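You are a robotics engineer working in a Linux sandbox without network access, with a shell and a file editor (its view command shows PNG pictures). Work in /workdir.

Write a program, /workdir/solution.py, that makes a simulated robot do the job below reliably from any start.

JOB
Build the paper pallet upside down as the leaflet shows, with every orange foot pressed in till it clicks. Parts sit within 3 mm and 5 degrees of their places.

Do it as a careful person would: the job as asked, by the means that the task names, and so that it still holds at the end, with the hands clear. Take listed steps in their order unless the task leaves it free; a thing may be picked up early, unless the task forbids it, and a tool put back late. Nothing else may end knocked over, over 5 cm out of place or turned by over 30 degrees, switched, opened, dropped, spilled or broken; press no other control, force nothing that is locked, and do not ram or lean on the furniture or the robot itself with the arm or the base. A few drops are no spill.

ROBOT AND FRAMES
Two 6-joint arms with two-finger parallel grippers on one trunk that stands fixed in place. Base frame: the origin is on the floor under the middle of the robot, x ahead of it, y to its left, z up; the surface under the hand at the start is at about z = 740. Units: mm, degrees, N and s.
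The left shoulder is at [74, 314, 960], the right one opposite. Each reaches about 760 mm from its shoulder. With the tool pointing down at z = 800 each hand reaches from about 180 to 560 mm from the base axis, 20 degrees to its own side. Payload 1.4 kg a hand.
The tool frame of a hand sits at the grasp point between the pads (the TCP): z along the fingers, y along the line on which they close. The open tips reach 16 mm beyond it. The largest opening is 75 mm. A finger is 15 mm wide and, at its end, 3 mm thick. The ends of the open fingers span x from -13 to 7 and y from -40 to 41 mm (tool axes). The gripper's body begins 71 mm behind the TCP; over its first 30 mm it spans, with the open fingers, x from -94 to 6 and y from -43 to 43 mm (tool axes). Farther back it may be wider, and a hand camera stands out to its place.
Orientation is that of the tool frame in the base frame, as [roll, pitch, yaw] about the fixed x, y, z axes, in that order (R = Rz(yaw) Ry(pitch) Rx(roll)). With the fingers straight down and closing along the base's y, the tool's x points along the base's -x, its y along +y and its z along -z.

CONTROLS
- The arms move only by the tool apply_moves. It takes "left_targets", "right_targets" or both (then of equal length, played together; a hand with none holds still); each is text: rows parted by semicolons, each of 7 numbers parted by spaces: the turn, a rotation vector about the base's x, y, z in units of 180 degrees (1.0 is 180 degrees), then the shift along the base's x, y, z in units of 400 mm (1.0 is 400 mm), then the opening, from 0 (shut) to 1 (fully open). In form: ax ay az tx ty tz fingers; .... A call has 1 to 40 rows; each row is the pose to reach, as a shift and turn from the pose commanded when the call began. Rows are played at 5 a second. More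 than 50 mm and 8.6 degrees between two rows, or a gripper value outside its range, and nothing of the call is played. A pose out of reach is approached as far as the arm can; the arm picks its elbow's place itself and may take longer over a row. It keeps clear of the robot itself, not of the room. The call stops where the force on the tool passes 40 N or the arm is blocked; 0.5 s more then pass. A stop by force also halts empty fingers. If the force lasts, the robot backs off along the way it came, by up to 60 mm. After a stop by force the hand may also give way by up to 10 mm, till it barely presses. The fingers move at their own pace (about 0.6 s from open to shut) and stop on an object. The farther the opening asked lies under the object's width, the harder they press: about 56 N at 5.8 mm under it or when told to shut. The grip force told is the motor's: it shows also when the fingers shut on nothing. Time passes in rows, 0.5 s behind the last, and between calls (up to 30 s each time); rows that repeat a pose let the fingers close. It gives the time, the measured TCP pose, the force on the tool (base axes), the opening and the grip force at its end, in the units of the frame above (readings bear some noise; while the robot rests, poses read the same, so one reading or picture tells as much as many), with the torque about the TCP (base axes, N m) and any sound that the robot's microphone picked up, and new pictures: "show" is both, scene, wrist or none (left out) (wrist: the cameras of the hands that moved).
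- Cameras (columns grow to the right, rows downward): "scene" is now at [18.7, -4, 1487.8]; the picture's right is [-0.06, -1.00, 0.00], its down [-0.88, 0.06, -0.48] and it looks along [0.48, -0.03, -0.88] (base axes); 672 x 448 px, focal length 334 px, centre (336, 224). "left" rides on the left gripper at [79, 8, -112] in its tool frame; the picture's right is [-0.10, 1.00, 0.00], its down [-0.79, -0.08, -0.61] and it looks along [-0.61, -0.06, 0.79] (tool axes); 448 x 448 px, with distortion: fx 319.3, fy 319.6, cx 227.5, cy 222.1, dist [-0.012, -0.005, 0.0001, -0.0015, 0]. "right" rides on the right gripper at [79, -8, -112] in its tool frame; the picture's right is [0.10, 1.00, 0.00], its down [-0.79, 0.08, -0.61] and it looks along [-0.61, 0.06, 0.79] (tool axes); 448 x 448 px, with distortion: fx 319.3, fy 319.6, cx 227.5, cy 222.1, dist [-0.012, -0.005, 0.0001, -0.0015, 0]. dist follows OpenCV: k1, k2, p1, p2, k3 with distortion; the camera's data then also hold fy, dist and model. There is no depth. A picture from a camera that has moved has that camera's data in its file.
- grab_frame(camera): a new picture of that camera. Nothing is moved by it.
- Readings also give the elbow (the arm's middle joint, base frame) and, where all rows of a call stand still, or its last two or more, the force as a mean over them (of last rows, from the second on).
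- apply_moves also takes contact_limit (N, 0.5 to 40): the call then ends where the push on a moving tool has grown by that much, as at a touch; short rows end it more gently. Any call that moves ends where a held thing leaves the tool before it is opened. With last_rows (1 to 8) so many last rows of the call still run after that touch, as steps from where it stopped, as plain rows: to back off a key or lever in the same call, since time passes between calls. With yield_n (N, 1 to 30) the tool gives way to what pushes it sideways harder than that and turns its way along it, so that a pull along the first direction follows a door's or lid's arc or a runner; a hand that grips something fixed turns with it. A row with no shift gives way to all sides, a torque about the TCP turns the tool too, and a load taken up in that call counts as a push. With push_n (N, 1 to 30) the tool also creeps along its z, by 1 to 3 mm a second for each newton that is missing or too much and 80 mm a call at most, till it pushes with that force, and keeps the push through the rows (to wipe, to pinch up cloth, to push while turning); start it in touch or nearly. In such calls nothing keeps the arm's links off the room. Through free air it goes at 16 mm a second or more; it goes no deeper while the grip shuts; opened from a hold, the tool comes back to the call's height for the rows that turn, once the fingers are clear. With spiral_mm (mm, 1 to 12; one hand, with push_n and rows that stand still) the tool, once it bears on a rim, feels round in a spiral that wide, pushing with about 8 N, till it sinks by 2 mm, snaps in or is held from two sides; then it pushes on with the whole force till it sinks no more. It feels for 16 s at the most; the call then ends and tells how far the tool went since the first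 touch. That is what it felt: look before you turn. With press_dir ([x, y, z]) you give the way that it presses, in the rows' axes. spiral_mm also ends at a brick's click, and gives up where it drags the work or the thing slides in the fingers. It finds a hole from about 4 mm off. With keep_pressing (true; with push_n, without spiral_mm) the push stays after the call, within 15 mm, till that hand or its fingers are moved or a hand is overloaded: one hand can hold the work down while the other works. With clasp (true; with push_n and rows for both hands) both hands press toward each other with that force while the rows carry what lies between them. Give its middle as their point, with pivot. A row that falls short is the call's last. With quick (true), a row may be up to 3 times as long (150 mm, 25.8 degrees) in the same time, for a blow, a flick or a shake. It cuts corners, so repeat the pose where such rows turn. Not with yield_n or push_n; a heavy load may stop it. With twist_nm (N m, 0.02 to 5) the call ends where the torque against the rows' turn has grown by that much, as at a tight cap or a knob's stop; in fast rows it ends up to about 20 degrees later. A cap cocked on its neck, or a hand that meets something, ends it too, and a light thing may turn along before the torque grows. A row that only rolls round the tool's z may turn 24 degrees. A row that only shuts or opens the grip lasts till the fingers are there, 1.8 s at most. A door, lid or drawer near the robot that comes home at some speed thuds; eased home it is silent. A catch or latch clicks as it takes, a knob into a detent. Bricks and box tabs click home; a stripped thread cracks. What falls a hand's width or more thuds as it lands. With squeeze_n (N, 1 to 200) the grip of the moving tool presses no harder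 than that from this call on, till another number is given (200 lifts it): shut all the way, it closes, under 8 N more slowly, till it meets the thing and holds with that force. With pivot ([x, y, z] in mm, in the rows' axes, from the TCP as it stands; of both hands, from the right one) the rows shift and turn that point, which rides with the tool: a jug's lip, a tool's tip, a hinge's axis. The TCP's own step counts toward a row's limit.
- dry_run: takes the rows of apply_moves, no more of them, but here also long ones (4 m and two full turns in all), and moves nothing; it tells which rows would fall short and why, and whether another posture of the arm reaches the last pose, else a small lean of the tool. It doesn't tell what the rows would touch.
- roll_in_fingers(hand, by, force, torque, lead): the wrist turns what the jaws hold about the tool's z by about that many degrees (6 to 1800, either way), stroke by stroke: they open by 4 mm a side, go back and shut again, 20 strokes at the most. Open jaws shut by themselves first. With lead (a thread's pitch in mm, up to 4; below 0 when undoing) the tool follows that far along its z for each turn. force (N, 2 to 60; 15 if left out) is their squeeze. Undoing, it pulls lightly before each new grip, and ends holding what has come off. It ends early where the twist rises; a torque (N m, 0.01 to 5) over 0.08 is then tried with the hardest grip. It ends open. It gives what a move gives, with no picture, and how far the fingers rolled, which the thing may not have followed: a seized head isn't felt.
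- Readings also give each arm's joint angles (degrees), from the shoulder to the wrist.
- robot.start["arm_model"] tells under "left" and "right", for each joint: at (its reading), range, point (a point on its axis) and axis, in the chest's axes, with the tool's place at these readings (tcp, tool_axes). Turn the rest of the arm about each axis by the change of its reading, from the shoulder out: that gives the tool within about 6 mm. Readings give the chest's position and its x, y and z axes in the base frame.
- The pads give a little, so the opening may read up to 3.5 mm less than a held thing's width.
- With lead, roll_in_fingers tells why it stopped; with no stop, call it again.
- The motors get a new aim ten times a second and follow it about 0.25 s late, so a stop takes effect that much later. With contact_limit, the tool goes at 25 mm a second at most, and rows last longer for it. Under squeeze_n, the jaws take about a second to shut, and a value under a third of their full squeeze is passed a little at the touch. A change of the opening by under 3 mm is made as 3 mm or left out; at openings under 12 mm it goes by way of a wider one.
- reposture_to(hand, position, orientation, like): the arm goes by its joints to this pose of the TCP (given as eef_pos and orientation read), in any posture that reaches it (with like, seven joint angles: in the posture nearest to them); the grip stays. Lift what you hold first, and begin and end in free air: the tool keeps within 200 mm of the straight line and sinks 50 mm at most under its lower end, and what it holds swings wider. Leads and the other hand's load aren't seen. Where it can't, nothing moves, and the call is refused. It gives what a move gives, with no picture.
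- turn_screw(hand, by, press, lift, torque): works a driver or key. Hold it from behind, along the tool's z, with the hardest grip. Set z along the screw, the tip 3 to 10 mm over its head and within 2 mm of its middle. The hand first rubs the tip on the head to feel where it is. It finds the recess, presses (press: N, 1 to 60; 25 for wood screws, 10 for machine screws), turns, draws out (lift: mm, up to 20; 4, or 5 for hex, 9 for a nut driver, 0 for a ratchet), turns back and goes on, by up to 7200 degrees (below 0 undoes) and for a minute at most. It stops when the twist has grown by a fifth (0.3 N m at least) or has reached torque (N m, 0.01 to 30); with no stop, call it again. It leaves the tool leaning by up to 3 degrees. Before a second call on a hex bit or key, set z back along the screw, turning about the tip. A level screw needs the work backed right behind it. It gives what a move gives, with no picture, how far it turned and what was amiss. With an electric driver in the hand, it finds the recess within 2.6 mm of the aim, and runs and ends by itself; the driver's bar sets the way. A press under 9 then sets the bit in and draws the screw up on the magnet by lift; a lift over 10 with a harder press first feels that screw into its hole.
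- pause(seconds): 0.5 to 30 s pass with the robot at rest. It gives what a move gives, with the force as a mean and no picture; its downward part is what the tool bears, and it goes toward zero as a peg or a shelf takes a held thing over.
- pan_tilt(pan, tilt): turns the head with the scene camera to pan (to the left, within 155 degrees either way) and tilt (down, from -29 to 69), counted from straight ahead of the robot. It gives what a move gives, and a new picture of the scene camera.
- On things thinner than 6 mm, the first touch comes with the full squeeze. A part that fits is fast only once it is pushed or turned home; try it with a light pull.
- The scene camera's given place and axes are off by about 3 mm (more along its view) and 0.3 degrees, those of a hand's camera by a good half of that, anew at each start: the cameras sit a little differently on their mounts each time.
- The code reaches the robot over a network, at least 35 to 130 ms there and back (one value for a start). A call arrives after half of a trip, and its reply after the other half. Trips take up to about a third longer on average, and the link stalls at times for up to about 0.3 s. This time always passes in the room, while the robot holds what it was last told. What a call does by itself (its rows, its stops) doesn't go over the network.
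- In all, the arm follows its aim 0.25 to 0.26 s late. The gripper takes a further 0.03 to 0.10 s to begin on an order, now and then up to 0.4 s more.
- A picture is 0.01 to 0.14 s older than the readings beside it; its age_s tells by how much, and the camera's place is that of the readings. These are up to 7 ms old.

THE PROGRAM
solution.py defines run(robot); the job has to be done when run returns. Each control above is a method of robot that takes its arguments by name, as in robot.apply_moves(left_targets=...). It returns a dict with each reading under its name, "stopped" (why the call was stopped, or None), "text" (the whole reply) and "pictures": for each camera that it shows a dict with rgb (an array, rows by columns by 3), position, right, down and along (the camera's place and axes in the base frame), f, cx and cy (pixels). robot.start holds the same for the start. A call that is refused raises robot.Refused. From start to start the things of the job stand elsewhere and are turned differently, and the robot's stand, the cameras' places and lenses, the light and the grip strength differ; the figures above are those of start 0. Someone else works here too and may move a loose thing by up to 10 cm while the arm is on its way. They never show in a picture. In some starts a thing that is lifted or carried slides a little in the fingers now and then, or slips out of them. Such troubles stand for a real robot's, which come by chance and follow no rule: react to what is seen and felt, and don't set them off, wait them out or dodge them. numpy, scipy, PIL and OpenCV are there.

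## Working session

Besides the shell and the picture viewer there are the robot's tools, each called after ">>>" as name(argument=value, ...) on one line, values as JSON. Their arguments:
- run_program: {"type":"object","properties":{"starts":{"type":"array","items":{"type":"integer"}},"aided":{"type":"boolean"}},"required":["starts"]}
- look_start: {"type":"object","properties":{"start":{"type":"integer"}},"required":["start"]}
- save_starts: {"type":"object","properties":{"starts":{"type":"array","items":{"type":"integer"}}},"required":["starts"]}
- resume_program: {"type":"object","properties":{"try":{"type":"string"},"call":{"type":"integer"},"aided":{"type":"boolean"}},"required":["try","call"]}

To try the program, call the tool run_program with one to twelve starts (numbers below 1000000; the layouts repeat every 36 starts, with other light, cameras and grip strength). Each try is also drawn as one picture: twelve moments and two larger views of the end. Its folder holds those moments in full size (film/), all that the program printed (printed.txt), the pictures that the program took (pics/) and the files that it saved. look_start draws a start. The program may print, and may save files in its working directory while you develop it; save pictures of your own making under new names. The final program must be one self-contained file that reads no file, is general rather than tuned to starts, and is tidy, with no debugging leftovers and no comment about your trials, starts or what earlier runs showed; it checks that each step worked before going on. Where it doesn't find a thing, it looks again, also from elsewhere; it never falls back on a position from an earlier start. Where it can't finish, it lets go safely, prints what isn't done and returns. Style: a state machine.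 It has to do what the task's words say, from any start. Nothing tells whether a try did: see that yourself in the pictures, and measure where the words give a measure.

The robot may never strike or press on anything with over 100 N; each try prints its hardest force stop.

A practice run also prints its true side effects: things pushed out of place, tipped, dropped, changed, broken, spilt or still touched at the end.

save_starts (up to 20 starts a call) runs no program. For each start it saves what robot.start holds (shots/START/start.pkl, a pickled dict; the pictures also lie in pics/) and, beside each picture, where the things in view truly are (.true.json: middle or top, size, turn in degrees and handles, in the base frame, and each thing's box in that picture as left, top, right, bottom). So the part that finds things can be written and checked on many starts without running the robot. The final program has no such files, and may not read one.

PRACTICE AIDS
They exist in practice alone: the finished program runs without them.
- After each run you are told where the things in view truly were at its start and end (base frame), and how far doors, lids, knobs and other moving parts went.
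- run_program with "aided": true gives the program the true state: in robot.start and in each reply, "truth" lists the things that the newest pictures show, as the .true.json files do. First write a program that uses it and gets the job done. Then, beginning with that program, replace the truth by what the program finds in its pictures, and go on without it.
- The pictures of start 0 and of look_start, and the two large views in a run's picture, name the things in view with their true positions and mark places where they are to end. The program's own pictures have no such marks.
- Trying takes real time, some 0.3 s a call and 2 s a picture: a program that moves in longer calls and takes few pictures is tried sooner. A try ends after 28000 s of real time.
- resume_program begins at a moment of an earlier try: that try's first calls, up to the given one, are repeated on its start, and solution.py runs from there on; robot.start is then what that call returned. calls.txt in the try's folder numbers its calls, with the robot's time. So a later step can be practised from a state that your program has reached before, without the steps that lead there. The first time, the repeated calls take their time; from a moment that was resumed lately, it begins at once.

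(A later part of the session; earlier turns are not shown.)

```bash
cd /workdir && cat src/e_plan.py src/f_survey.py
```

```text
# ------------------------------------------------------------------ grasps

DOWN = np.diag([-1.0, 1, -1])
PAD = np.array([-3.0, 0, 1])
FINGER_END = 16.0
ROBOT_BODY = [Part("robot", pose((0, 0, 585)), [(np.array([166.0, 440, 300]), 0.0, False)]),
              Part("robot", pose((0, 0, 1200)), [(np.array([60.0, 60, 400]), 0.0, True)])] + [
              Part("robot", pose(arm_base(side)), [(np.array([55.0, 55, 90]), 0.0, True)]) for side in SIDES]


def finger_rows(width):
    """Slices through a finger, from its tip back: z, least and greatest x, inner and outer y."""
    z = np.array([14.0, 4, -8, -21, -35, -49, -63])
    back = np.interp(z, [-58, -48, -35, -20, 0, 16], [-94, -72, -53, -36, -16, -6])
    return np.c_[z, back, np.full(7, 6.0), np.full(7, width / 2), width / 2 + 4 + 0.3 * (14 - z)]


def hand_balls(side, width):
    """Balls that fill the hand at an opening: x, y, z and radius in the tool's frame."""
    balls = [(x, y, -84, 18) for x in (-80, -56, -32, -8) for y in (-28, 0, 28)]
    balls += [(-44, 0, -125, 38), (-44, 0, -190, 68), (25, 0, -128, 12), (55, 0, -128, 12), (87, 8 * SIDES[side], -123, 20)]
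    for z, back, front, inner, outer in finger_rows(width):
        radius = (outer - inner) / 2
        for x in np.linspace(back + radius, front - radius, 2 if z > 0 else 4):
            balls += [(x, sense * (inner + radius), z, radius) for sense in (-1, 1)]
    return np.array(balls)


def part_balls(part):
    if part.kind == "runner":
        return np.array([(x, y, 0, 11) for x in np.linspace(-142, 142, 15) for y in (-20, 0, 20)])
    return np.array([(0, 0, z, 26) for z in ((-24, 0, 28) if part.kind == "foot" else (-16, 16))])


def clearance(tools, balls, obstacles):
    """For each tool pose, the least gap between its balls and the table or the obstacles, up to 30."""
    points = (tools[:, :3, :3] @ balls[:, :3].T + tools[:, :3, 3:]).transpose(0, 2, 1).reshape(-1, 3)
    radii = np.tile(balls[:, 3], len(tools))
    low, high = points.T - radii - 30, points.T + radii + 30
    gaps = np.minimum(points[:, 2] - TABLE - radii, 30)
    for obstacle in obstacles:
        least, most = obstacle.bounds()
        near = np.flatnonzero((low[0] < most[0]) & (high[0] > least[0]) & (low[1] < most[1]) & (high[1] > least[1])
                              & (low[2] < most[2]))
        gaps[near] = np.minimum(gaps[near], obstacle.distance(points[near]) - radii[near])
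    return gaps.reshape(len(tools), -1).min(axis=1)


class Grasp:
    """A way to hold a part: how far along it, how the hand leans against it, and the width held.

    An awkward grasp may also stop short of the part's middle, or close askew to it.
    With no width, it is a touch with the tips of the shut fingers.
    """

    def __init__(self, along, lean, width, cost=0.0, short=0.0, skew=0.0):
        self.along, self.lean, self.width, self.cost, self.short, self.skew = along, lean, width, cost, short, skew
        self.opening = 72 if skew else min(width + 16, 72) if width else 0
        self.point = PAD + short * UP if width else np.array([-6 * np.sign(lean), 0, FINGER_END])

    def tools(self, part, side):
        """The tool poses that hold the part in this way."""
        turn = rot_y(self.lean) @ DOWN
        if part.kind == "runner":
            tip = FINGER_END * math.cos(math.radians(self.lean)) + 6 * abs(math.sin(math.radians(self.lean)))
            return part.at @ SPINS[[0, len(SPINS) // 2]] @ pose((self.along, 0, tip - 4.5), turn)
        first = UP if abs(part.axis[2]) < 0.8 else part.place - arm_base(side)
        across = unit(np.cross(part.axis, first))
        frame = pose(part.place + part.axis * self.along, np.c_[np.cross(across, part.axis), across, part.axis])
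        return frame @ SPINS @ pose(turn=rot_x(self.skew) @ turn) @ pose(-self.point)


def hole_slant(along, lean):
    """How slantwise the hand's camera sees the best hole of a runner that is held in this way; infinite if it sees none."""
    holes = (np.array([[-HOLE_OUT, 0, 0], [HOLE_OUT, 0, 0]]) - [along, 0, 0]) @ rot_y(lean) @ DOWN
    angles = np.degrees(np.arctan2(79 - holes[:, 0], 115 + holes[:, 2]))
    return np.where((angles > 9) & (angles < 51), np.abs(angles - lean), np.inf).min()


SPINS = np.array([pose(turn=rot_z(angle)) for angle in range(0, 360, 12)])
GRASPS = {
    "core": [Grasp(16, lean, 44, 0.004 * abs(lean)) for lean in range(-64, 65, 8)]
            + [Grasp(21, lean, 44, 0.5 + (short / 11) ** 2, short) for lean in (-56, -62, -66, -69) for short in (7, 13, 19)],
    "foot": [Grasp(35, lean, 48, 0.008 * abs(lean)) for lean in range(-84, 85, 6)],
    "runner": [Grasp(along, lean, 58, 0.01 * abs(along) + (hole_slant(along, lean) / 50) ** 2)
               for along in range(-90, 91, 15) for lean in range(-45, 28, 9) if hole_slant(along, lean) < 90],
}
PRESSES = [Grasp(FOOT_HALF, lean, 0) for lean in range(-60, 31, 3)]
STROKE = Grasp(0, 0, 0)
AWKWARD_GRASPS = {
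    "core": [Grasp(along, lean, 44, (short / 11) ** 2, short) for along in (-16, 0, 16, 23) for short in (0, 7, 13, 19)
             for lean in range(-132, 133, 6)],
    "foot": [Grasp(along, sense * lean, width, (short / 9) ** 2 + (skew / 22) ** 2, short, skew)
             for along, width in ((35, 48), (8, 34), (-14, 34), (-30, 34)) for short in (0, 6, 11) for skew in (0, -18, 18, -34, 34)
             for lean in range(24, 157, 12) for sense in (-1, 1) if short < 11 or width < 48],
    "runner": [Grasp(along, lean, 58, 0.01 * abs(along)) for along in range(-125, 126, 25) for lean in range(-60, 61, 15)],
}


def backed_off(tools, share=1.0):
    """Where the hand waits and looks before it goes in to these poses."""
    out = np.array(tools)
    out[..., :3, 3] += share * (35 * UP - 55 * out[..., :3, 2])
    return out


def raised(tools, by):
    out = np.array(tools)
    out[..., 2, 3] += by
    return out


def reach_costs(arm, tools, width, obstacles):
    """How awkward it is to go to each pose, back off from it and lift from it; infinite if it can't be done."""
    ways = np.array([tools, backed_off(tools, 0.35), backed_off(tools), raised(tools, 70)])
    beyond = overreach(arm.side, arm.calibration.nominal(ways))
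    ways[..., :3, 3] -= beyond
    beyond = np.linalg.norm(beyond, axis=-1)
    joints = arm.calibration.joints(ways)
    room = np.minimum(joint_room(joints[0]), joint_room(joints[1:]).min(axis=0) + 2)
    costs = np.full(len(tools), np.inf)
    fit = np.flatnonzero((room > 3) & (beyond[0] == 0) & (beyond[1] < 4) & (tools[:, 2, 2] < 0.15))
    if len(fit):
        gap = clearance(ways[:3, fit].reshape(-1, 4, 4), hand_balls(arm.side, width), obstacles).reshape(3, -1).min(axis=0)
        lean, stretch = np.arccos(-tools[fit, 2, 2].clip(-1, 1)), joints[0, fit, 2] - FOREARM_BEND - 8
        costs[fit] = (np.where(gap > 0.5, 2.5 * np.exp(-gap.clip(0) / 4), np.inf) + 2 * np.exp(-room[fit] / 8)
                      + 2 * np.exp(-stretch / 10) + 0.6 * lean ** 2 + 0.5 * np.abs(tools[fit, 2, 1]) + tools[fit, 2, 1] ** 2)
    for failed in arm.failed_poses:
        costs += np.exp(-(((tools - failed)[:, :3] / [0.4, 0.4, 0.4, 40]) ** 2).sum(axis=(1, 2)))
    return costs


class Stand:
    """A pose in which a part rests, with the cost and the best tool pose for each arm and grasp there."""

    def __init__(self, part, arms, grasps, obstacles, cost=0.0):
        self.part, self.cost = part, cost
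        self.options = [(arm, grasp) for arm in arms for grasp in grasps]
        tools = np.array([grasp.tools(part, arm.side) for arm, grasp in self.options])
        costs = np.empty(tools.shape[:2])
        for arm, opening in {(arm, grasp.opening) for arm, grasp in self.options}:
            these = [(a, grasp.opening) == (arm, opening) for a, grasp in self.options]
            costs[these] = reach_costs(arm, tools[these].reshape(-1, 4, 4), opening, obstacles).reshape(-1, tools.shape[1])
        self.costs = costs.min(axis=1) + [grasp.cost / 2 for _, grasp in self.options]
        self.tools = tools[np.arange(len(tools)), costs.argmin(axis=1)]


class Transfer:
    """One arm taking a part at one tool pose and putting it down at another."""

    def __init__(self, part, arm, grasp, take, put, cost, goal=None):
        self.part, self.arm, self.grasp, self.take, self.put = part, arm, grasp, take, put
        self.cost, self.origin, self.goal, self.slot = cost, part.at, goal, None

    @classmethod
    def between(cls, source, target):
        costs = source.costs + target.costs + source.cost + target.cost
        best = int(costs.argmin())
        return cls(source.part, *source.options[best], source.tools[best], target.tools[best], costs[best], target.part.at)


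def cheapest_route(sources, relays, targets):
    """The cheapest chain of up to three transfers from a source to a target: its cost and its first transfer."""
    onward = {target: 0.0 for target in targets}
    for _ in range(2):
        onward.update({relay: min(Transfer.between(relay, stand).cost + rest for stand, rest in onward.items())
                       for relay in relays})
    routes = [(Transfer.between(source, stand), rest) for source in sources for stand, rest in onward.items()]
    return min(((first.cost + rest, first) for first, rest in routes), key=lambda route: route[0], default=(np.inf, None))


# ------------------------------------------------------------------ survey

COUNTS = {"deck": 1, "foot": 6, "runner": 3, "core": 6}
LEAFLET_LEAN, LEAFLET_HEIGHT = 23.0, 297.0


def resting_poses(kind, place):
    """The ways in which a part can rest on a level surface at this place, each with how unusual it is."""
    poses = []
    for tilt, height in RESTS[kind]:
        if kind in ("deck", "runner"):
            headings = range(0, 180, 3)
        else:
            headings = range(0, 180 if kind == "core" else 360, 12) if 0 < tilt < 180 else [0]
        odd = {90: 0.1, 180: 0.05}.get(tilt, 0.0)
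        poses += [(pose(place + height * UP, rot_z(turn) @ rot_y(tilt)), odd) for turn in headings]
    return poses


def level_grid(middle, half, pitch):
    steps = np.arange(-round(half / pitch), round(half / pitch) + 1) * pitch
    x, y = np.meshgrid(steps, steps)
    return middle + np.dstack([x, y, 0 * x])


def widened(mask, pixels):
    return cv2.dilate(mask, cv2.getStructuringElement(cv2.MORPH_ELLIPSE, (2 * pixels + 1,) * 2))


def table_outline(view):
    """The corners of the blue table top."""
    near = np.zeros_like(view.free)
    paint(near, view.pixels(np.array([(x, y, TABLE) for x in (140, 1150) for y in (-1000, 1000)])), 1)
    blue = cv2.morphologyEx((view.warmth < -0.1).astype(np.uint8) & near, cv2.MORPH_OPEN, np.ones((4, 4)))
    pieces = cv2.findContours(blue, cv2.RETR_EXTERNAL, cv2.CHAIN_APPROX_SIMPLE)[0]
    pieces = [piece for piece in pieces if cv2.contourArea(piece) > 2500]
    return view.on_level(cv2.convexHull(np.vstack(pieces))[:, 0], TABLE) if pieces else None


def depth_inside(outline, points):
    """How far the points lie inside a convex outline."""
    inward = unit(np.cross(UP, np.roll(outline, 1, axis=0) - outline))
    inward *= np.sign(((outline.mean(axis=0) - outline) * inward).sum(axis=1))[:, None]
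    return (points @ inward.T - (outline * inward).sum(axis=1)).min(axis=1)


class Survey:
    """Finds the parts in one picture: outlines are matched with the colours, then fitted to the edges."""

    def __init__(self, view, outline):
        self.view = view
        self.card = ramp(view.warmth, -0.05, 0.2)
        self.orange = ramp(view.redness, 0.2, 0.5) * widened((view.redness > 0.53).astype(np.uint8), 2)
        rows, columns = np.indices(view.free.shape)[:, ::2, ::2]
        inside = depth_inside(outline, view.on_level(np.c_[columns.ravel(), rows.ravel()], TABLE)) > 0
        self.table = cv2.resize(inside.reshape(rows.shape).astype(np.uint8), view.free.shape[::-1]) & view.free

    def leaflet(self):
        """The leaflet, from the line along which its white margin meets the table."""
        view = self.view
        paper = (view.warmth > -0.08) & (view.warmth < 0.3) & (view.light > np.median(view.light[self.table > 0]) + 0.3)
        paper = cv2.morphologyEx(paper.astype(np.uint8) & self.table, cv2.MORPH_OPEN, np.ones((2, 2)))
        outlines = cv2.findContours(paper, cv2.RETR_EXTERNAL, cv2.CHAIN_APPROX_SIMPLE)[0]
        for hull in sorted(map(cv2.convexHull, outlines), key=cv2.contourArea, reverse=True)[:3]:
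            corners = view.on_level(cv2.approxPolyDP(hull, 2.5, True)[:, 0], TABLE)
            sides = [(a, b) for a, b in zip(corners, np.roll(corners, 1, axis=0)) if abs(a[1] - b[1]) > 200]
            if sides:
                a, b = min(sides, key=lambda side: side[0][0] + side[1][0])
                turn = rot_z(heading(np.cross(b - a, UP) * np.sign(b[1] - a[1]))) @ rot_y(LEAFLET_LEAN)
                half = np.array([20, np.linalg.norm(b - a) / 2 + 15, LEAFLET_HEIGHT / 2 + 5])
                return Part("leaflet", pose((a + b) / 2 + turn @ [16, 0, LEAFLET_HEIGHT / 2], turn), [(half, 0.0, False)])
        return None

    def evidence(self, kind, known):
        """Per pixel: 1 where it looks like an unknown part of this kind, -1 where it can't be one."""
        looks = self.orange if kind == "foot" else self.card * (1 - self.orange)
        evidence = (2 * looks - 1 + (self.orange if kind != "foot" else 0)) * self.table
        for part in sorted(known, key=lambda part: part.kind != "deck"):
            covered = widened(self.view.shape_of(part.hulls()), 1) > 0
            if part.kind == "deck" and kind != "foot" and covered.any():
                evidence[covered] = self._against_deck(kind, part, covered)[covered]
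            elif part.kind == kind or kind != "foot":
                evidence[covered] = -0.15
            elif part.kind == "leaflet":
                evidence[covered] = np.minimum(evidence[covered], 0.05)
        return evidence.astype(np.float32)

    def _against_deck(self, kind, deck, covered):
        view = self.view
        duller = ramp(np.median(view.redness[covered]) - view.redness, 0.02, 0.09)
        lighter = view.light - np.median(view.light[covered])
        looks = duller * (ramp(lighter, 0.0, 0.2) if kind == "runner" else ramp(-lighter, 0.05, 0.3))
        evidence = 1.8 * looks - 0.8
        marks = view.shape_of(carry(deck.at, circle(np.array([x, y, DECK_HALF[2]]), 27, 12, 0)[:, :3]) for x, y in HOLES)
        top = view.shape_of([deck.hulls()[0][1::2]])
        return np.where((marks > 0) | (cv2.erode(top, np.ones((3, 3))) == 0), -0.1, evidence)

    def matches(self, kind, evidence, place):
        """Resting parts near this place whose outlines cover the evidence well, each with how well."""
        view, half = self.view, SOLIDS[kind][0][0]
        size = np.linalg.norm(half) + 45
        pitch, level = size / 45, place + half.min() * UP
        patch = view.sample(evidence, view.pixels(level_grid(level, size + 0.8 * np.linalg.norm(half) + 15, pitch)))
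        found = []
        for at, odd in resting_poses(kind, place):
            shape = np.zeros((91, 91), np.float32)
            for hull in Part(kind, at).hulls():
                cast = view.eye + (hull - view.eye) * ((level[2] - view.eye[2]) / (hull[:, 2:] - view.eye[2]))
                paint(shape, (cast - level)[:, :2] / pitch + 45, 1)
            inner = cv2.matchTemplate(patch, shape, cv2.TM_CCORR)
            around = cv2.matchTemplate(patch, widened(shape, 2) - shape, cv2.TM_CCORR)
            _, top, _, spot = cv2.minMaxLoc(inner - 0.6 * around)
            shift = (np.array(spot) - (len(inner) - 1) / 2) * pitch
            found.append((top * (1 - odd), Part(kind, shifted(at, np.r_[shift, 0])), inner[spot[::-1]] / shape.sum() - odd))
        return [match[1:] for match in sorted(found, key=lambda match: -match[0])[:6 if kind == "foot" else 3]]

    def likeliest(self, kind, evidence, place, known):
        """The part near this place that suits colours and edges best, and how well, up to 1."""
        best = (None, 0.0)
        for part, cover in self.matches(kind, evidence, place):
            if cover > 0.3:
                slack = 10 if kind in ("deck", "runner") else 4
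                fit = Fit(self.view, [part], [Freedom.level([part], slack, 5)], known).refine((4, 3, 2))
                best = max(best, (part, 0.6 * fit.share(part) + 0.4 * cover), key=lambda match: match[1])
        return best

    def find(self, kind, known):
        """The likeliest part of this kind besides the known things, or None."""
        view, evidence = self.view, self.evidence(kind, known)
        thickness = cv2.distanceTransform((cv2.GaussianBlur(evidence, (0, 0), 1.2) > 0.1).astype(np.uint8), cv2.DIST_L2, 3)
        best = (None, 0.5)
        for _ in range(10):
            _, thickest, _, seed = cv2.minMaxLoc(thickness)
            if thickest < 2 or best[1] > 0.8:
                break
            place, higher = (view.on_level([seed], level + 22)[0] - 22 * UP for level in (TABLE, TABLE + 2 * DECK_HALF[2]))
            if any(part.kind == "deck" and part.distance(higher - 5 * UP) < 0 for part in known):
                place = higher
            best = max(best, self.likeliest(kind, evidence, place, known), key=lambda match: match[1])
            cv2.circle(thickness, seed, int(1.5 * thickest) + 4, 0, -1)
        self.last = best[1]  #DEV
        return best[0]
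```

```bash
cd /workdir && cat src/g_pallet.py src/h_planner.py
```

```text
# ------------------------------------------------------------------ pallet

STEPS = ("core", "runner", "foot")
CORE_SEAT = DECK_HALF[2] - RECESS_DEPTH + CORE_HALF
RUNNER_SEAT = CORE_SEAT + CORE_HALF - RUNNER_BORE_DEPTH + RUNNER_HALF[2]
FOOT_SEAT = RUNNER_SEAT + RUNNER_HALF[2] - FLANGE_UNDER
MARKS = {"core": [(0, 0, -CORE_HALF), (0, 0, CORE_HALF)], "runner": [(-HOLE_OUT, 0, 0), (HOLE_OUT, 0, 0)],
         "foot": [(0, 0, FLANGE_UNDER)]}
PLAY = {"core": 1.3, "runner": 1.0, "foot": 0.0}
LET_GO = {"core": 0.0, "runner": 0.0, "foot": 38.0}
FIRST_TOUCH = {"core": RECESS_DEPTH, "runner": RUNNER_BORE_DEPTH, "foot": FOOT_HALF + FLANGE_UNDER - LET_GO["foot"]}


class Slot:
    """A place of the finished pallet, the slots that it rests on, and the part that fills it."""

    def __init__(self, kind, deck, on_deck, supports=()):
        self.kind, self.deck, self.on_deck, self.supports = kind, deck, on_deck, supports
        self.part, self.clicked, self.presses = None, False, 0
        self.seen_empty = False

    @property
    def at(self):
        return self.deck.at @ self.on_deck

    @property
    def release(self):
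        """The pose in which the hand lets the part go."""
        return raised(self.at, LET_GO[self.kind])

    @property
    def aim(self):
        """The pose of release, as the parts beneath truly lie."""
        aim, beneath = self.release, [slot.part for slot in self.supports]
        if self.kind == "runner":
            first, second = (core.place for core in beneath)
            aim = pose(np.r_[(first + second)[:2] / 2, aim[2, 3]], rot_z(heading(second - first)))
        elif self.kind == "foot":
            aim[:2, 3] = min(carry(beneath[0].at, MARKS["runner"]), key=lambda hole: np.linalg.norm(hole - aim[:3, 3]))[:2]
        return aim

    def trial(self, part, failed):
        """The pose to aim the part at, ever farther to alternate sides after so many failed tries."""
        way = rot_z(heading(self.at[:3, 0]) + (180 if self.kind == "runner" else 137) * failed)[:, 0]
        return shifted(nearest_pose(part, self.aim), way * min(1.8 * failed, 1.2 + 0.5 * failed))

    def heights(self, part):
        """How far the part's marks lie above the pose of release."""
        return carry(part.at, MARKS[self.kind])[:, 2] - carry(nearest_pose(part, self.release), MARKS[self.kind])[:, 2]

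    def holds(self, part):
        """Whether the part sits in this slot, as far as pictures can tell."""
        off = carry(part.at, MARKS[self.kind]) - carry(nearest_pose(part, self.at), MARKS[self.kind])
        return np.linalg.norm(off[:, :2], axis=1).max() < 6 and off[:, 2].max() < {"core": 4, "runner": 3, "foot": 8}[self.kind]

    def settled(self, part):
        """The part's pose as far as this slot allows it."""
        middle = np.r_[self.aim[:2, 3], self.at[2, 3]]
        off = (part.place - middle) * [1, 1, 0]
        return pose(middle + unit(off) * min(np.linalg.norm(off), PLAY[self.kind]), rot_z(heading(part.at[:, 0])))

    def guesses(self):
        """The poses that a part may have come to here: seated, on the rim, or caught in it askew."""
        poses = [self.at, raised(self.at, {"core": RECESS_DEPTH, "runner": RUNNER_BORE_DEPTH, "foot": 30}[self.kind])]
        if self.kind == "core":
            poses += [nudged(self.at, np.r_[5 * (way + UP), 15 * np.cross(UP, way)]) for way in SPINS[::4, :3, 0]]
        return poses

    def shows_hole(self, view):
        """Whether the hole for a core shows its grey floor, or the hole for a foot its dark inside."""
        if self.kind == "core":
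            floor = self.at[:3, 3] - CORE_HALF * UP
            return view.sample(view.warmth, view.pixels(floor + 5 * unit((floor - view.eye) * [1, 1, 0]))[None])[0] < 0.35
        top = raised(self.supports[0].part.at, RUNNER_HALF[2])
        light = view.sample(view.light, view.pixels(np.vstack([np.r_[self.aim[:2, 3], top[2, 3]],
                                                               carry(top, [(x, 18, 0) for x in (-70, 0, 70)])])))
        return light[0] < np.median(light[1:]) - 0.75

    @property
    def ready(self):
        return self.part is None and all(support.part for support in self.supports)

    def fill(self, part):
        self.part, self.clicked, self.presses = part, False, 0
        if part:
            part.at = self.settled(part)


def pallet_slots(deck):
    cores = {(x, y): Slot("core", deck, pose((x, y, CORE_SEAT))) for x, y in HOLES}
    runners = {x: Slot("runner", deck, pose((x, 0, RUNNER_SEAT), rot_z(90)), [cores[x, -HOLE_OUT], cores[x, HOLE_OUT]])
               for x in COLUMNS}
    return [*cores.values(), *runners.values()] + [Slot("foot", deck, pose((x, y, FOOT_SEAT)), [runners[x]]) for x, y in HOLES]


def nearest_pose(part, at):
    """Of the poses that look just like `at`, the one nearest to the part's own."""
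    if part.kind in ("deck", "runner"):
        return at if at[:3, 0] @ part.at[:3, 0] > 0 else at @ pose(turn=rot_z(180))
    reversed_ = part.kind == "core" and part.axis @ at[:3, 2] < 0
    return pose(at[:3, 3], swing(part.axis, -at[:3, 2] if reversed_ else at[:3, 2]) @ part.at[:3, :3])


class World:
    """What is known of the table: its outline, the leaflet, the deck, the parts and the pallet's slots."""

    def __init__(self):
        self.outline = self.leaflet = self.deck = None
        self.parts, self.slots = [], []
        self.scene_error, self.jolted = np.eye(4), False

    @property
    def things(self):
        return [thing for thing in (self.deck, self.leaflet) if thing] + self.parts

    def seated(self):
        return [slot.part for slot in self.slots if slot.part]

    def loose(self, kind=None):
        return [part for part in self.parts if part not in self.seated() and kind in (None, part.kind)]

    def missing(self, kind):
        return COUNTS[kind] - sum(part.kind == kind for part in self.parts)

    def ground(self, place):
        """The point of the table or the deck beneath this place."""
        on_deck = self.deck.distance(np.r_[place[:2], self.deck.place[2]]) < 0
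        return np.r_[place[:2], TABLE + 2 * DECK_HALF[2] * on_deck]

    def slot_at(self, part):
        """The slot, ready for its part, at which this part lies; or None."""
        return next((slot for slot in self.slots if slot.kind == part.kind and slot.ready
                     and np.linalg.norm(slot.at[:2, 3] - part.place[:2]) < 20 and part.place[2] > slot.at[2, 3] - 8), None)

    def forget(self, part):
        self.parts.remove(part)
        for slot in self.slots:
            if slot.part is part:
                slot.fill(None)

    def discover(self, view):
        """Finds table, leaflet and deck in a picture of the scene camera, and how that camera sits."""
        self.outline = table_outline(view)
        if self.outline is None:
            return False
        survey = Survey(view, self.outline)
        self.leaflet = survey.leaflet()
        self.deck = survey.find("deck", self.things)
        if self.deck:
            given = view.camera
            mount = Freedom(None, view.eye, np.diag([2.5, 2.5, 4, 0.25, 0.25, 0.25]))
            Fit(view, [self.deck], [mount, Freedom.level([self.deck], 20, 2)]).refine((3, 2, 2))
            self.scene_error, view.camera = inverse(given) @ view.camera, given
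            self.slots = pallet_slots(self.deck)
        return self.deck is not None

    def follow_deck(self, survey):
        """Notices if the deck has been moved; tells whether it was found."""
        deck, riders = Part("deck", self.deck.at), self.seated()
        fit = Fit(survey.view, [deck], [Freedom.level([deck], 4, 1.5)], self.parts).refine((4, 3, 2, 2))
        if fit.share(deck) < 0.55:
            deck = survey.find("deck", [thing for thing in self.things if thing not in [self.deck] + riders])
            if deck is None:
                return False
        motion = nearest_pose(self.deck, deck.at) @ inverse(self.deck.at)
        corners = self.deck.hulls()[0]
        say("deck", np.abs(carry(motion, corners) - corners).max(), fit.share(fit.parts[0]))  #DEV
        if np.abs(carry(motion, corners) - corners).max() > 1.5:
            for thing in [self.deck] + riders:
                thing.at = motion @ thing.at
        self.jolted = False
        return True

    def follow_seated(self, view):
        """Forgets the parts that have left their slots."""
        for slot in self.slots[::-1]:
            if slot.part and not any(slot in other.supports for other in self.slots if other.part):
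                part = Part(slot.kind, slot.part.at)
                fit = Fit(view, [part], [Freedom.level([part], 1.5, 1)], [thing for thing in self.things if thing is not slot.part])
                if slot.shows_hole(view) if slot.kind == "foot" else fit.refine((3, 2, 2)).contradicts(part):
                    say("lost", part.kind, slot.part.place, "seated", fit.shown, fit.matched)  #DEV
                    self.forget(slot.part)

    def follow_loose(self, view, held):
        """Fits the loose parts to a picture, and forgets those that aren't where they were."""
        for part in [part for part in self.loose() if part not in held]:
            at = part.at
            fit = Fit(view, [part], [Freedom.level([part], 4, 4)], self.things).refine((3, 2, 2))
            if np.linalg.norm(part.place - at[:3, 3]) < 3:
                part.at = at
            if fit.shown[0] > 12 and fit.share(part) < 0.6:
                say("lost", part.kind, at[:3, 3], fit.shown, fit.matched)  #DEV
                self.forget(part)

    def seek_in_slot(self, view, slot):
        """The part that lies unknown at this slot, or None."""
        if any(part.distance(slot.at[:3, 3]) < 10 for part in self.loose()) or slot.kind != "runner" and slot.shows_hole(view):
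            return None
        parts = [Part(slot.kind, at) for at in slot.guesses()]
        shares = [Fit(view, [part], [Freedom.level([part], 1.5, 1.5)], self.things).refine((2, 2)).share(part) for part in parts]
        shares[0] += 0.15
        if slot.kind == "foot" or max(shares) > (0.75 if slot.kind == "runner" else 0.6):
            say("found in slot", slot.kind, slot.at[:3, 3], np.array(shares) * 100)  #DEV
            return parts[np.argmax(shares)]
        return None

    def seek_parts(self, survey):
        """Looks for the missing parts: in the slots, then on the table and the deck."""
        for slot in self.slots:
            part = slot.ready and not slot.seen_empty and self.missing(slot.kind) and self.seek_in_slot(survey.view, slot)
            if part:
                self.parts.append(part)
        for kind in ("foot", "runner", "core"):
            while self.missing(kind):
                part = survey.find(kind, self.things)
                if part is None:
                    break
                say("found", part.kind, part.place, part.axis, round(survey.last, 2))  #DEV
                part.seen_from = survey.view.eye
                self.parts.append(part)

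    def update(self, view, held):
        """Brings all up to date from a picture of the scene camera; tells whether the deck was found."""
        if self.deck is None and not self.discover(view):
            return False
        view.camera = view.camera @ self.scene_error
        survey = Survey(view, self.outline)
        if not self.follow_deck(survey):
            return False
        self.follow_seated(view)
        self.follow_loose(view, held)
        self.seek_parts(survey)
        return True


# ---------------------------------------------------------------- planning

RELAY_COST, RAKE_COST = 0.9, 0.6
DECK_SHIFT, ROLLING_RADIUS = 40.0, 204.0
RAKE_TURNS = np.array([rot_z(yaw) @ rot_y(-lean) @ DOWN @ rot_z(roll)
                       for yaw in (-20, 0, 20) for lean in range(22, 77, 6) for roll in range(-90, 91, 30)])


class Planner:
    """Chooses the next transfer: straight to a slot, by way of a free spot, or to get at a part."""

    def __init__(self, arms, world):
        self.arms, self.world = arms, world
        self.fetched = []

    def nearest_arm(self, place):
        return min(self.arms, key=lambda arm: np.linalg.norm(place - arm_base(arm.side)))

    def stand(self, part, things, cost=0.0, grasps=None):
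        obstacles = [thing for thing in things if thing is not part] + ROBOT_BODY
        return Stand(part, self.arms, grasps or GRASPS[part.kind], obstacles, cost)

    def target(self, slot, things):
        """The stand in a slot. A foot is held so that the camera sees its end and the hole."""
        stand = self.stand(Part(slot.kind, slot.release), things)
        if slot.kind == "foot":
            stand.costs += [np.inf if not -57 < grasp.lean < 15 else 0.04 * max(grasp.lean + 6, 0) for _, grasp in stand.options]
        return stand

    def free_spots(self, things, room):
        """Spots of the table with this much room round them, the roomiest of each patch, with their room."""
        spots = []
        for corner in [np.array([x, y, TABLE]) for x in (300, 440, 580) for y in range(-600, 601, 150)]:
            patch = level_grid(corner, 70, 14).reshape(-1, 3)
            gaps = np.min([thing.distance(patch + 15 * UP) for thing in things + ROBOT_BODY], axis=0)
            gaps = np.minimum(gaps, depth_inside(self.world.outline, patch) - 30)
            best = (np.minimum(gaps, room + 40) - 0.05 * np.linalg.norm(patch - corner, axis=1)).argmax()
            if gaps[best] > room:
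                spots.append((patch[best], gaps[best]))
        return spots

    def relays(self, kind):
        """Stands in which the part is upright and can be taken afresh, also by the other arm."""
        deck, things = self.world.deck, self.world.things
        height = {"core": CORE_HALF, "runner": RUNNER_HALF[2], "foot": FOOT_HALF}[kind]
        lanes = [(a + b) / 2 for a, b in zip(COLUMNS, COLUMNS[1:])]
        poses = [(deck.at @ pose((x, y, DECK_HALF[2] + height), rot_z(90)), 0.3 * (kind == "foot"))
                 for x in lanes for y in ((0,) if kind == "runner" else (-90, 0, 90))]
        if kind != "runner":
            poses += [(pose(spot + height * UP), 0.3 * math.exp((50 - gap) / 20))
                      for spot, gap in self.free_spots(things, 50) if abs(spot[1]) < 520]
        others = [thing for thing in things if thing is not deck]
        return [self.stand(Part(kind, at), things, RELAY_COST + cost) for at, cost in poses
                if clearance(raised(at, 15)[None], part_balls(Part(kind, at)), others)[0] > 12]

    def route(self, parts, slots):
        """The cost and the first transfer of the best route from one of these parts to one of these slots."""
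        things = self.world.things
        if slots[0].kind == "runner" and parts:
            base = arm_base(self.nearest_arm(np.mean([part.place for part in self.world.loose("runner")], axis=0)).side)
            slots = [max(slots, key=lambda slot: np.linalg.norm(slot.at[:3, 3] - base))]
        targets = [self.target(slot, [thing for thing in things if [thing] != parts]) for slot in slots]
        sources = [self.stand(part, things, part.failures) for part in parts]
        sources = [source for source in sources if np.isfinite(source.costs).any()]
        cost, first = cheapest_route(sources, [], targets)
        if sources and cost > 2 * RELAY_COST + 1:
            cost, first = cheapest_route(sources, self.relays(slots[0].kind), targets)
        if first:
            first.slot = next((slot for slot in slots if np.allclose(slot.release, first.goal)), None)
        return cost, first

    def placement(self, part, arm, grasp, take, spots, others):
        """The transfer that sets the part, held at this tool pose, down on the handiest of these spots."""
        across = unit(take[:3, 1] - part.axis * (take[:3, 1] @ part.axis))
        level = np.array([np.cross(across, part.axis), across, part.axis]) @ part.at[:3, :3]
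        rests = [(sense * tilt, height) for tilt, height in RESTS[part.kind][:2] for sense in ((1, -1) if tilt else (1,))]
        rests += [(180, CORE_HALF)] * (part.kind == "core")
        rests = [pose(height * UP, rot_y(tilt) @ level) for tilt, height in rests]
        rests.append(shifted(nearest_pose(part, part.at_rest(0)), -part.place * [1, 1, 0]))
        goals = np.array([pose(spot, rot_z(turn)) @ rest for spot, _ in spots for rest in rests for turn in range(0, 360, 20)])
        puts, out = goals @ inverse(part.at) @ take, (goals[:, :3, 3] - arm_base(arm.side))[:, :2]
        costs = np.repeat([math.exp((48 - gap) / 20) for _, gap in spots], len(goals) // len(spots))
        costs += ((np.linalg.norm(out, axis=1) - 400) / 130) ** 2 + 0.4 * (1 + (unit(out) * goals[:, :2, 2]).sum(axis=1))
        costs += 3.0 * (part.kind == "core") * (np.abs(goals[:, 2, 2]) < 0.5)
        costs += 0.5 * reach_costs(arm, puts, grasp.opening, others + ROBOT_BODY)
        for best in np.argsort(costs)[:np.isfinite(costs).sum()]:
            if clearance(raised(goals[best], 8)[None], part_balls(part), others)[0] > 0:
                return Transfer(part, arm, grasp, take, puts[best], costs[best], goals[best])
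        return None

    def spots_for(self, part, others):
        return self.free_spots(others, 60 if part.kind == "runner" else 48)

    def set_aside(self, hand, grasp):
        """The transfer that frees a hand of what it holds, or None."""
        part = Part(hand.held.kind, hand.tool @ hand.hold)
        others = [thing for thing in self.world.things if thing is not hand.held]
        spots = self.spots_for(part, others)
        return self.placement(part, hand, grasp, hand.tool, spots, others) if spots else None

    def fetch(self, part, things, away_from=None):
        """The transfer that sets the part down where it is easy to take, or None."""
        others = [thing for thing in things if thing is not part]
        stand = Stand(part, self.arms, AWKWARD_GRASPS[part.kind], things + ROBOT_BODY)
        spots = [(spot, gap) for spot, gap in self.spots_for(part, others)
                 if away_from is None or np.linalg.norm(spot - away_from) > 200]
        best, order = None, np.argsort(stand.costs)
        for option in np.r_[order[:6], order[6:120:8]] if spots else ():
            if stand.costs[option] + 0.3 < (best.cost if best else np.inf):
                transfer = self.placement(part, *stand.options[option], stand.tools[option], spots, others)
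                if transfer:
                    transfer.cost += stand.costs[option]
                    best = transfer if best is None or transfer.cost < best.cost else best
        rake = self.rake(part, others) if away_from is None and not (best and best.cost < 2.2) else None
        return min(filter(None, (best, rake)), key=lambda transfer: transfer.cost, default=None)

    def rake_ways(self, part, home, others):
        """Costs, directions and lengths of the best clear ways home; a lying foot rolls round in a circle."""
        lengths, ways = np.arange(15, 226, 15), []
        if part.kind == "foot" and abs(part.axis[2]) < 0.8:
            apex = pose(part.place - ROLLING_RADIUS * part.axis)
            tracks = [(unit(sense * np.cross(UP, part.axis) + 0.3 * unit(home)), 0.0,
                       [apex @ pose(turn=rot_z(sense * angle)) @ inverse(apex) @ part.at for angle in np.degrees(lengths / ROLLING_RADIUS)])
                      for sense in (-1, 1)]
        else:
            tracks = [(way, 3 * (way @ part.axis) ** 2, [shifted(part.at, length * way) for length in lengths[:6]])
                      for way in [rot_z(angle) @ unit(home) for angle in range(-48, 49, 12)]]
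        for way, cost, poses in tracks:
            gaps = clearance(raised(poses, 8), part_balls(part), others)
            clear = np.cumprod(gaps > min(gaps[0], 2) - 1).sum()
            gains = np.linalg.norm(home) - np.linalg.norm((part.place + home - np.array(poses)[:clear, :3, 3])[:, :2], axis=1)
            if clear >= 3 and gains.max() > 15:
                ways.append((cost + 30 / gains.max() + 0.02 * max(40 - gains[:6].max(), 0), way, lengths[clear - 1]))
        return sorted(ways, key=lambda way: way[0])[:2]

    def rake(self, part, others):
        """The stroke of the shut fingers, over a far part or in a core's bore, that draws it nearer; or None."""
        arm = self.nearest_arm(part.place)
        home = (arm_base(arm.side) - part.place) * [1, 1, 0]
        if part.kind == "runner" or np.linalg.norm(home) < 600:
            return None
        upright, balls, best = abs(part.axis[2]) > 0.8, hand_balls(arm.side, 0), None
        top = part.place + UP * (part.bounds()[1][2] - part.place[2] if upright else SOLIDS[part.kind][0][0][0])
        by_bore = upright and part.kind == "core"
        hooks = np.array([(-short, 8, 1.5 + short / 8) for short in (0, 4, 8)] if by_bore else
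                         [(behind, depth, 25 / behind - depth / 30) for behind in (32, 40, 48, 56) for depth in (3, 10, 17)])
        turns = rot_z(heading(-home)) @ RAKE_TURNS
        for way_cost, way, length in self.rake_ways(part, home, others):
            tips = np.array([pose(top - behind * way - depth * UP, turn) for behind, depth, _ in hooks for turn in turns])
            tools, (behind, depth, costs) = tips @ pose(-FINGER_END * UP), np.repeat(hooks, len(turns), axis=0).T
            costs = RAKE_COST + costs + way_cost + 0.35 * reach_costs(arm, tools, 0, others + ROBOT_BODY)
            options = np.argsort(costs)[:np.isfinite(costs).sum()]
            if len(options) and not by_bore:
                options = options[clearance(tools[options], balls, [part]) > -2]
            for option in options[:60]:
                stroke = 60 if by_bore else min(length + 15, 2 * behind[option])
                twist = np.r_[stroke * way - (21 - depth[option]) * UP, 12 * np.cross(unit(home), UP)]
                path = np.array([nudged(tips[option], share * twist) for share in (0.25, 0.5, 0.75, 1)]) @ pose(-FINGER_END * UP)
                if (costs[option] < (best.cost if best else np.inf) and clearance(path, balls, others).min() > 1
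                        and not overreach(arm.side, arm.calibration.nominal(path)).any()):
                    best = Transfer(part, arm, STROKE, tools[option], path[-1], costs[option], shifted(part.at, 0.6 * stroke * way))
        return best

    def ways_to_fetch(self, part):
        """Costs and transfers that bring a part within easy reach, or clear a neighbour out of its way."""
        things, fetch = self.world.things, self.fetch(part, self.world.things)
        again = 2.5 * self.fetched.count(part) + part.failures
        ways = [(fetch.cost + again, fetch)] if fetch else []
        if not fetch or fetch.cost + again > 4:
            others = [other for other in self.world.loose() if 0 < np.linalg.norm(other.place - part.place) < 230]
            for other in sorted(others, key=lambda other: np.linalg.norm(other.place - part.place))[:3]:
                fetch = self.fetch(other, things, part.place)
                if fetch:
                    freed = self.fetch(part, [thing for thing in things if thing is not other])
                    own = 0.5 * fetch.cost + 2.5 * self.fetched.count(other) + other.failures
                    ways.append((own + again + (freed.cost if freed else 12), fetch))
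        return ways

    def walled_in(self):
        """The loose feet that would be much harder to take once cores and runners stand on the deck."""
        world = self.world
        fixed = [thing for thing in world.things if thing.kind not in STEPS] + ROBOT_BODY
        built = [Part(slot.kind, slot.at) for slot in world.slots]

        def cost(foot, obstacles):
            return min(Stand(foot, self.arms, AWKWARD_GRASPS["foot"], obstacles + [foot]).costs.min(), 20)

        return [foot for foot in world.loose("foot") if world.deck.distance(foot.place) < 130 and foot not in self.fetched
                and cost(foot, fixed + built) > max(cost(foot, fixed) + 0.7, 1.8)]

    def in_the_way(self, slots):
        """The loose parts that lie where the parts of these slots have to go."""
        points = np.vstack([carry(raised(slot.at, up), part_balls(slot)[:, :3]) for slot in slots for up in (0, 30)])
        room = 12 if slots[0].kind == "runner" else 28
        return [part for part in self.world.loose() if part.distance(points).min() < room]

    def next_transfer(self, slots):
        """What to move next so that one of these slots gets filled, or None."""
        ways = [] if self.world.seated() else [way for foot in self.walled_in() for way in self.ways_to_fetch(foot)]
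        ways = [way for way in ways if way[0] < 10]
        if not ways:
            parts = self.in_the_way(slots)[:1] or self.world.loose(slots[0].kind)
            ways = [self.route([part for part in parts if part.kind == slots[0].kind], slots)]
            if ways[0][0] > 6.5:
                ways += [(cost + 3.5, fetch) for part in parts for cost, fetch in self.ways_to_fetch(part)]
        cost, best = min(ways, key=lambda way: way[0])
        return best if np.isfinite(cost) else None

    def hardest_slot(self, deck):
        """The cost of the hardest slot with the deck lying so."""
        things, worst = [deck] + [thing for thing in self.world.things if thing.kind == "leaflet"], 0.0
        for slot in pallet_slots(deck):
            worst = max(worst, min(self.target(slot, things).costs.min(), 20))
            things.append(Part(slot.kind, slot.at))
        return worst

    def deck_shift(self):
        """If a slot is hardly within reach: the pull at one of the deck's holes that helps most; else None."""
        deck = self.world.deck
        others = [thing for thing in self.world.things if thing is not deck] + ROBOT_BODY
        least, best = self.hardest_slot(deck) - 0.7, None
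        for x, y in HOLES if least > 1.6 else ():
            way = unit(deck.at[:3, :3] @ [x, y, 0])
            moved = Part("deck", shifted(deck.at, DECK_SHIFT * way))
            crowding = sum(2.0 for other in self.world.parts if min(moved.distance(hull).min() for hull in other.hulls()) < 3)
            if min(other.distance(moved.hulls()[0]).min() for other in others if other.kind not in STEPS) < 5:
                continue
            cost = self.hardest_slot(moved) + crowding
            hole = Part("foot", deck.at @ pose((x, y, -FOOT_HALF - 3)))
            stand = Stand(hole, self.arms, [grasp for grasp in PRESSES if abs(grasp.lean) < 20], others)
            option = stand.costs.argmin()
            if cost < least and np.isfinite(stand.costs[option]):
                hook = stand.tools[option]
                least, best = cost, Transfer(deck, *stand.options[option], hook, shifted(hook, (DECK_SHIFT + 11) * way), cost)
        return best

    def press(self, slot):
        """The arm and the tool pose with which to press a foot, with the wrist as near above it as can be; or None."""
        stand = self.stand(slot.part, self.world.things, grasps=PRESSES)
        wrists = np.array([arm_chain(arm.side, arm.calibration.joints(tool))[1][2]
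                           for (arm, _), tool in zip(stand.options, stand.tools)])
        costs = stand.costs + ((wrists - slot.part.place)[:, :2] ** 2).sum(axis=1) / 55 ** 2
        option = costs.argmin()
        return (stand.options[option][0], stand.tools[option]) if np.isfinite(costs[option]) else None
```

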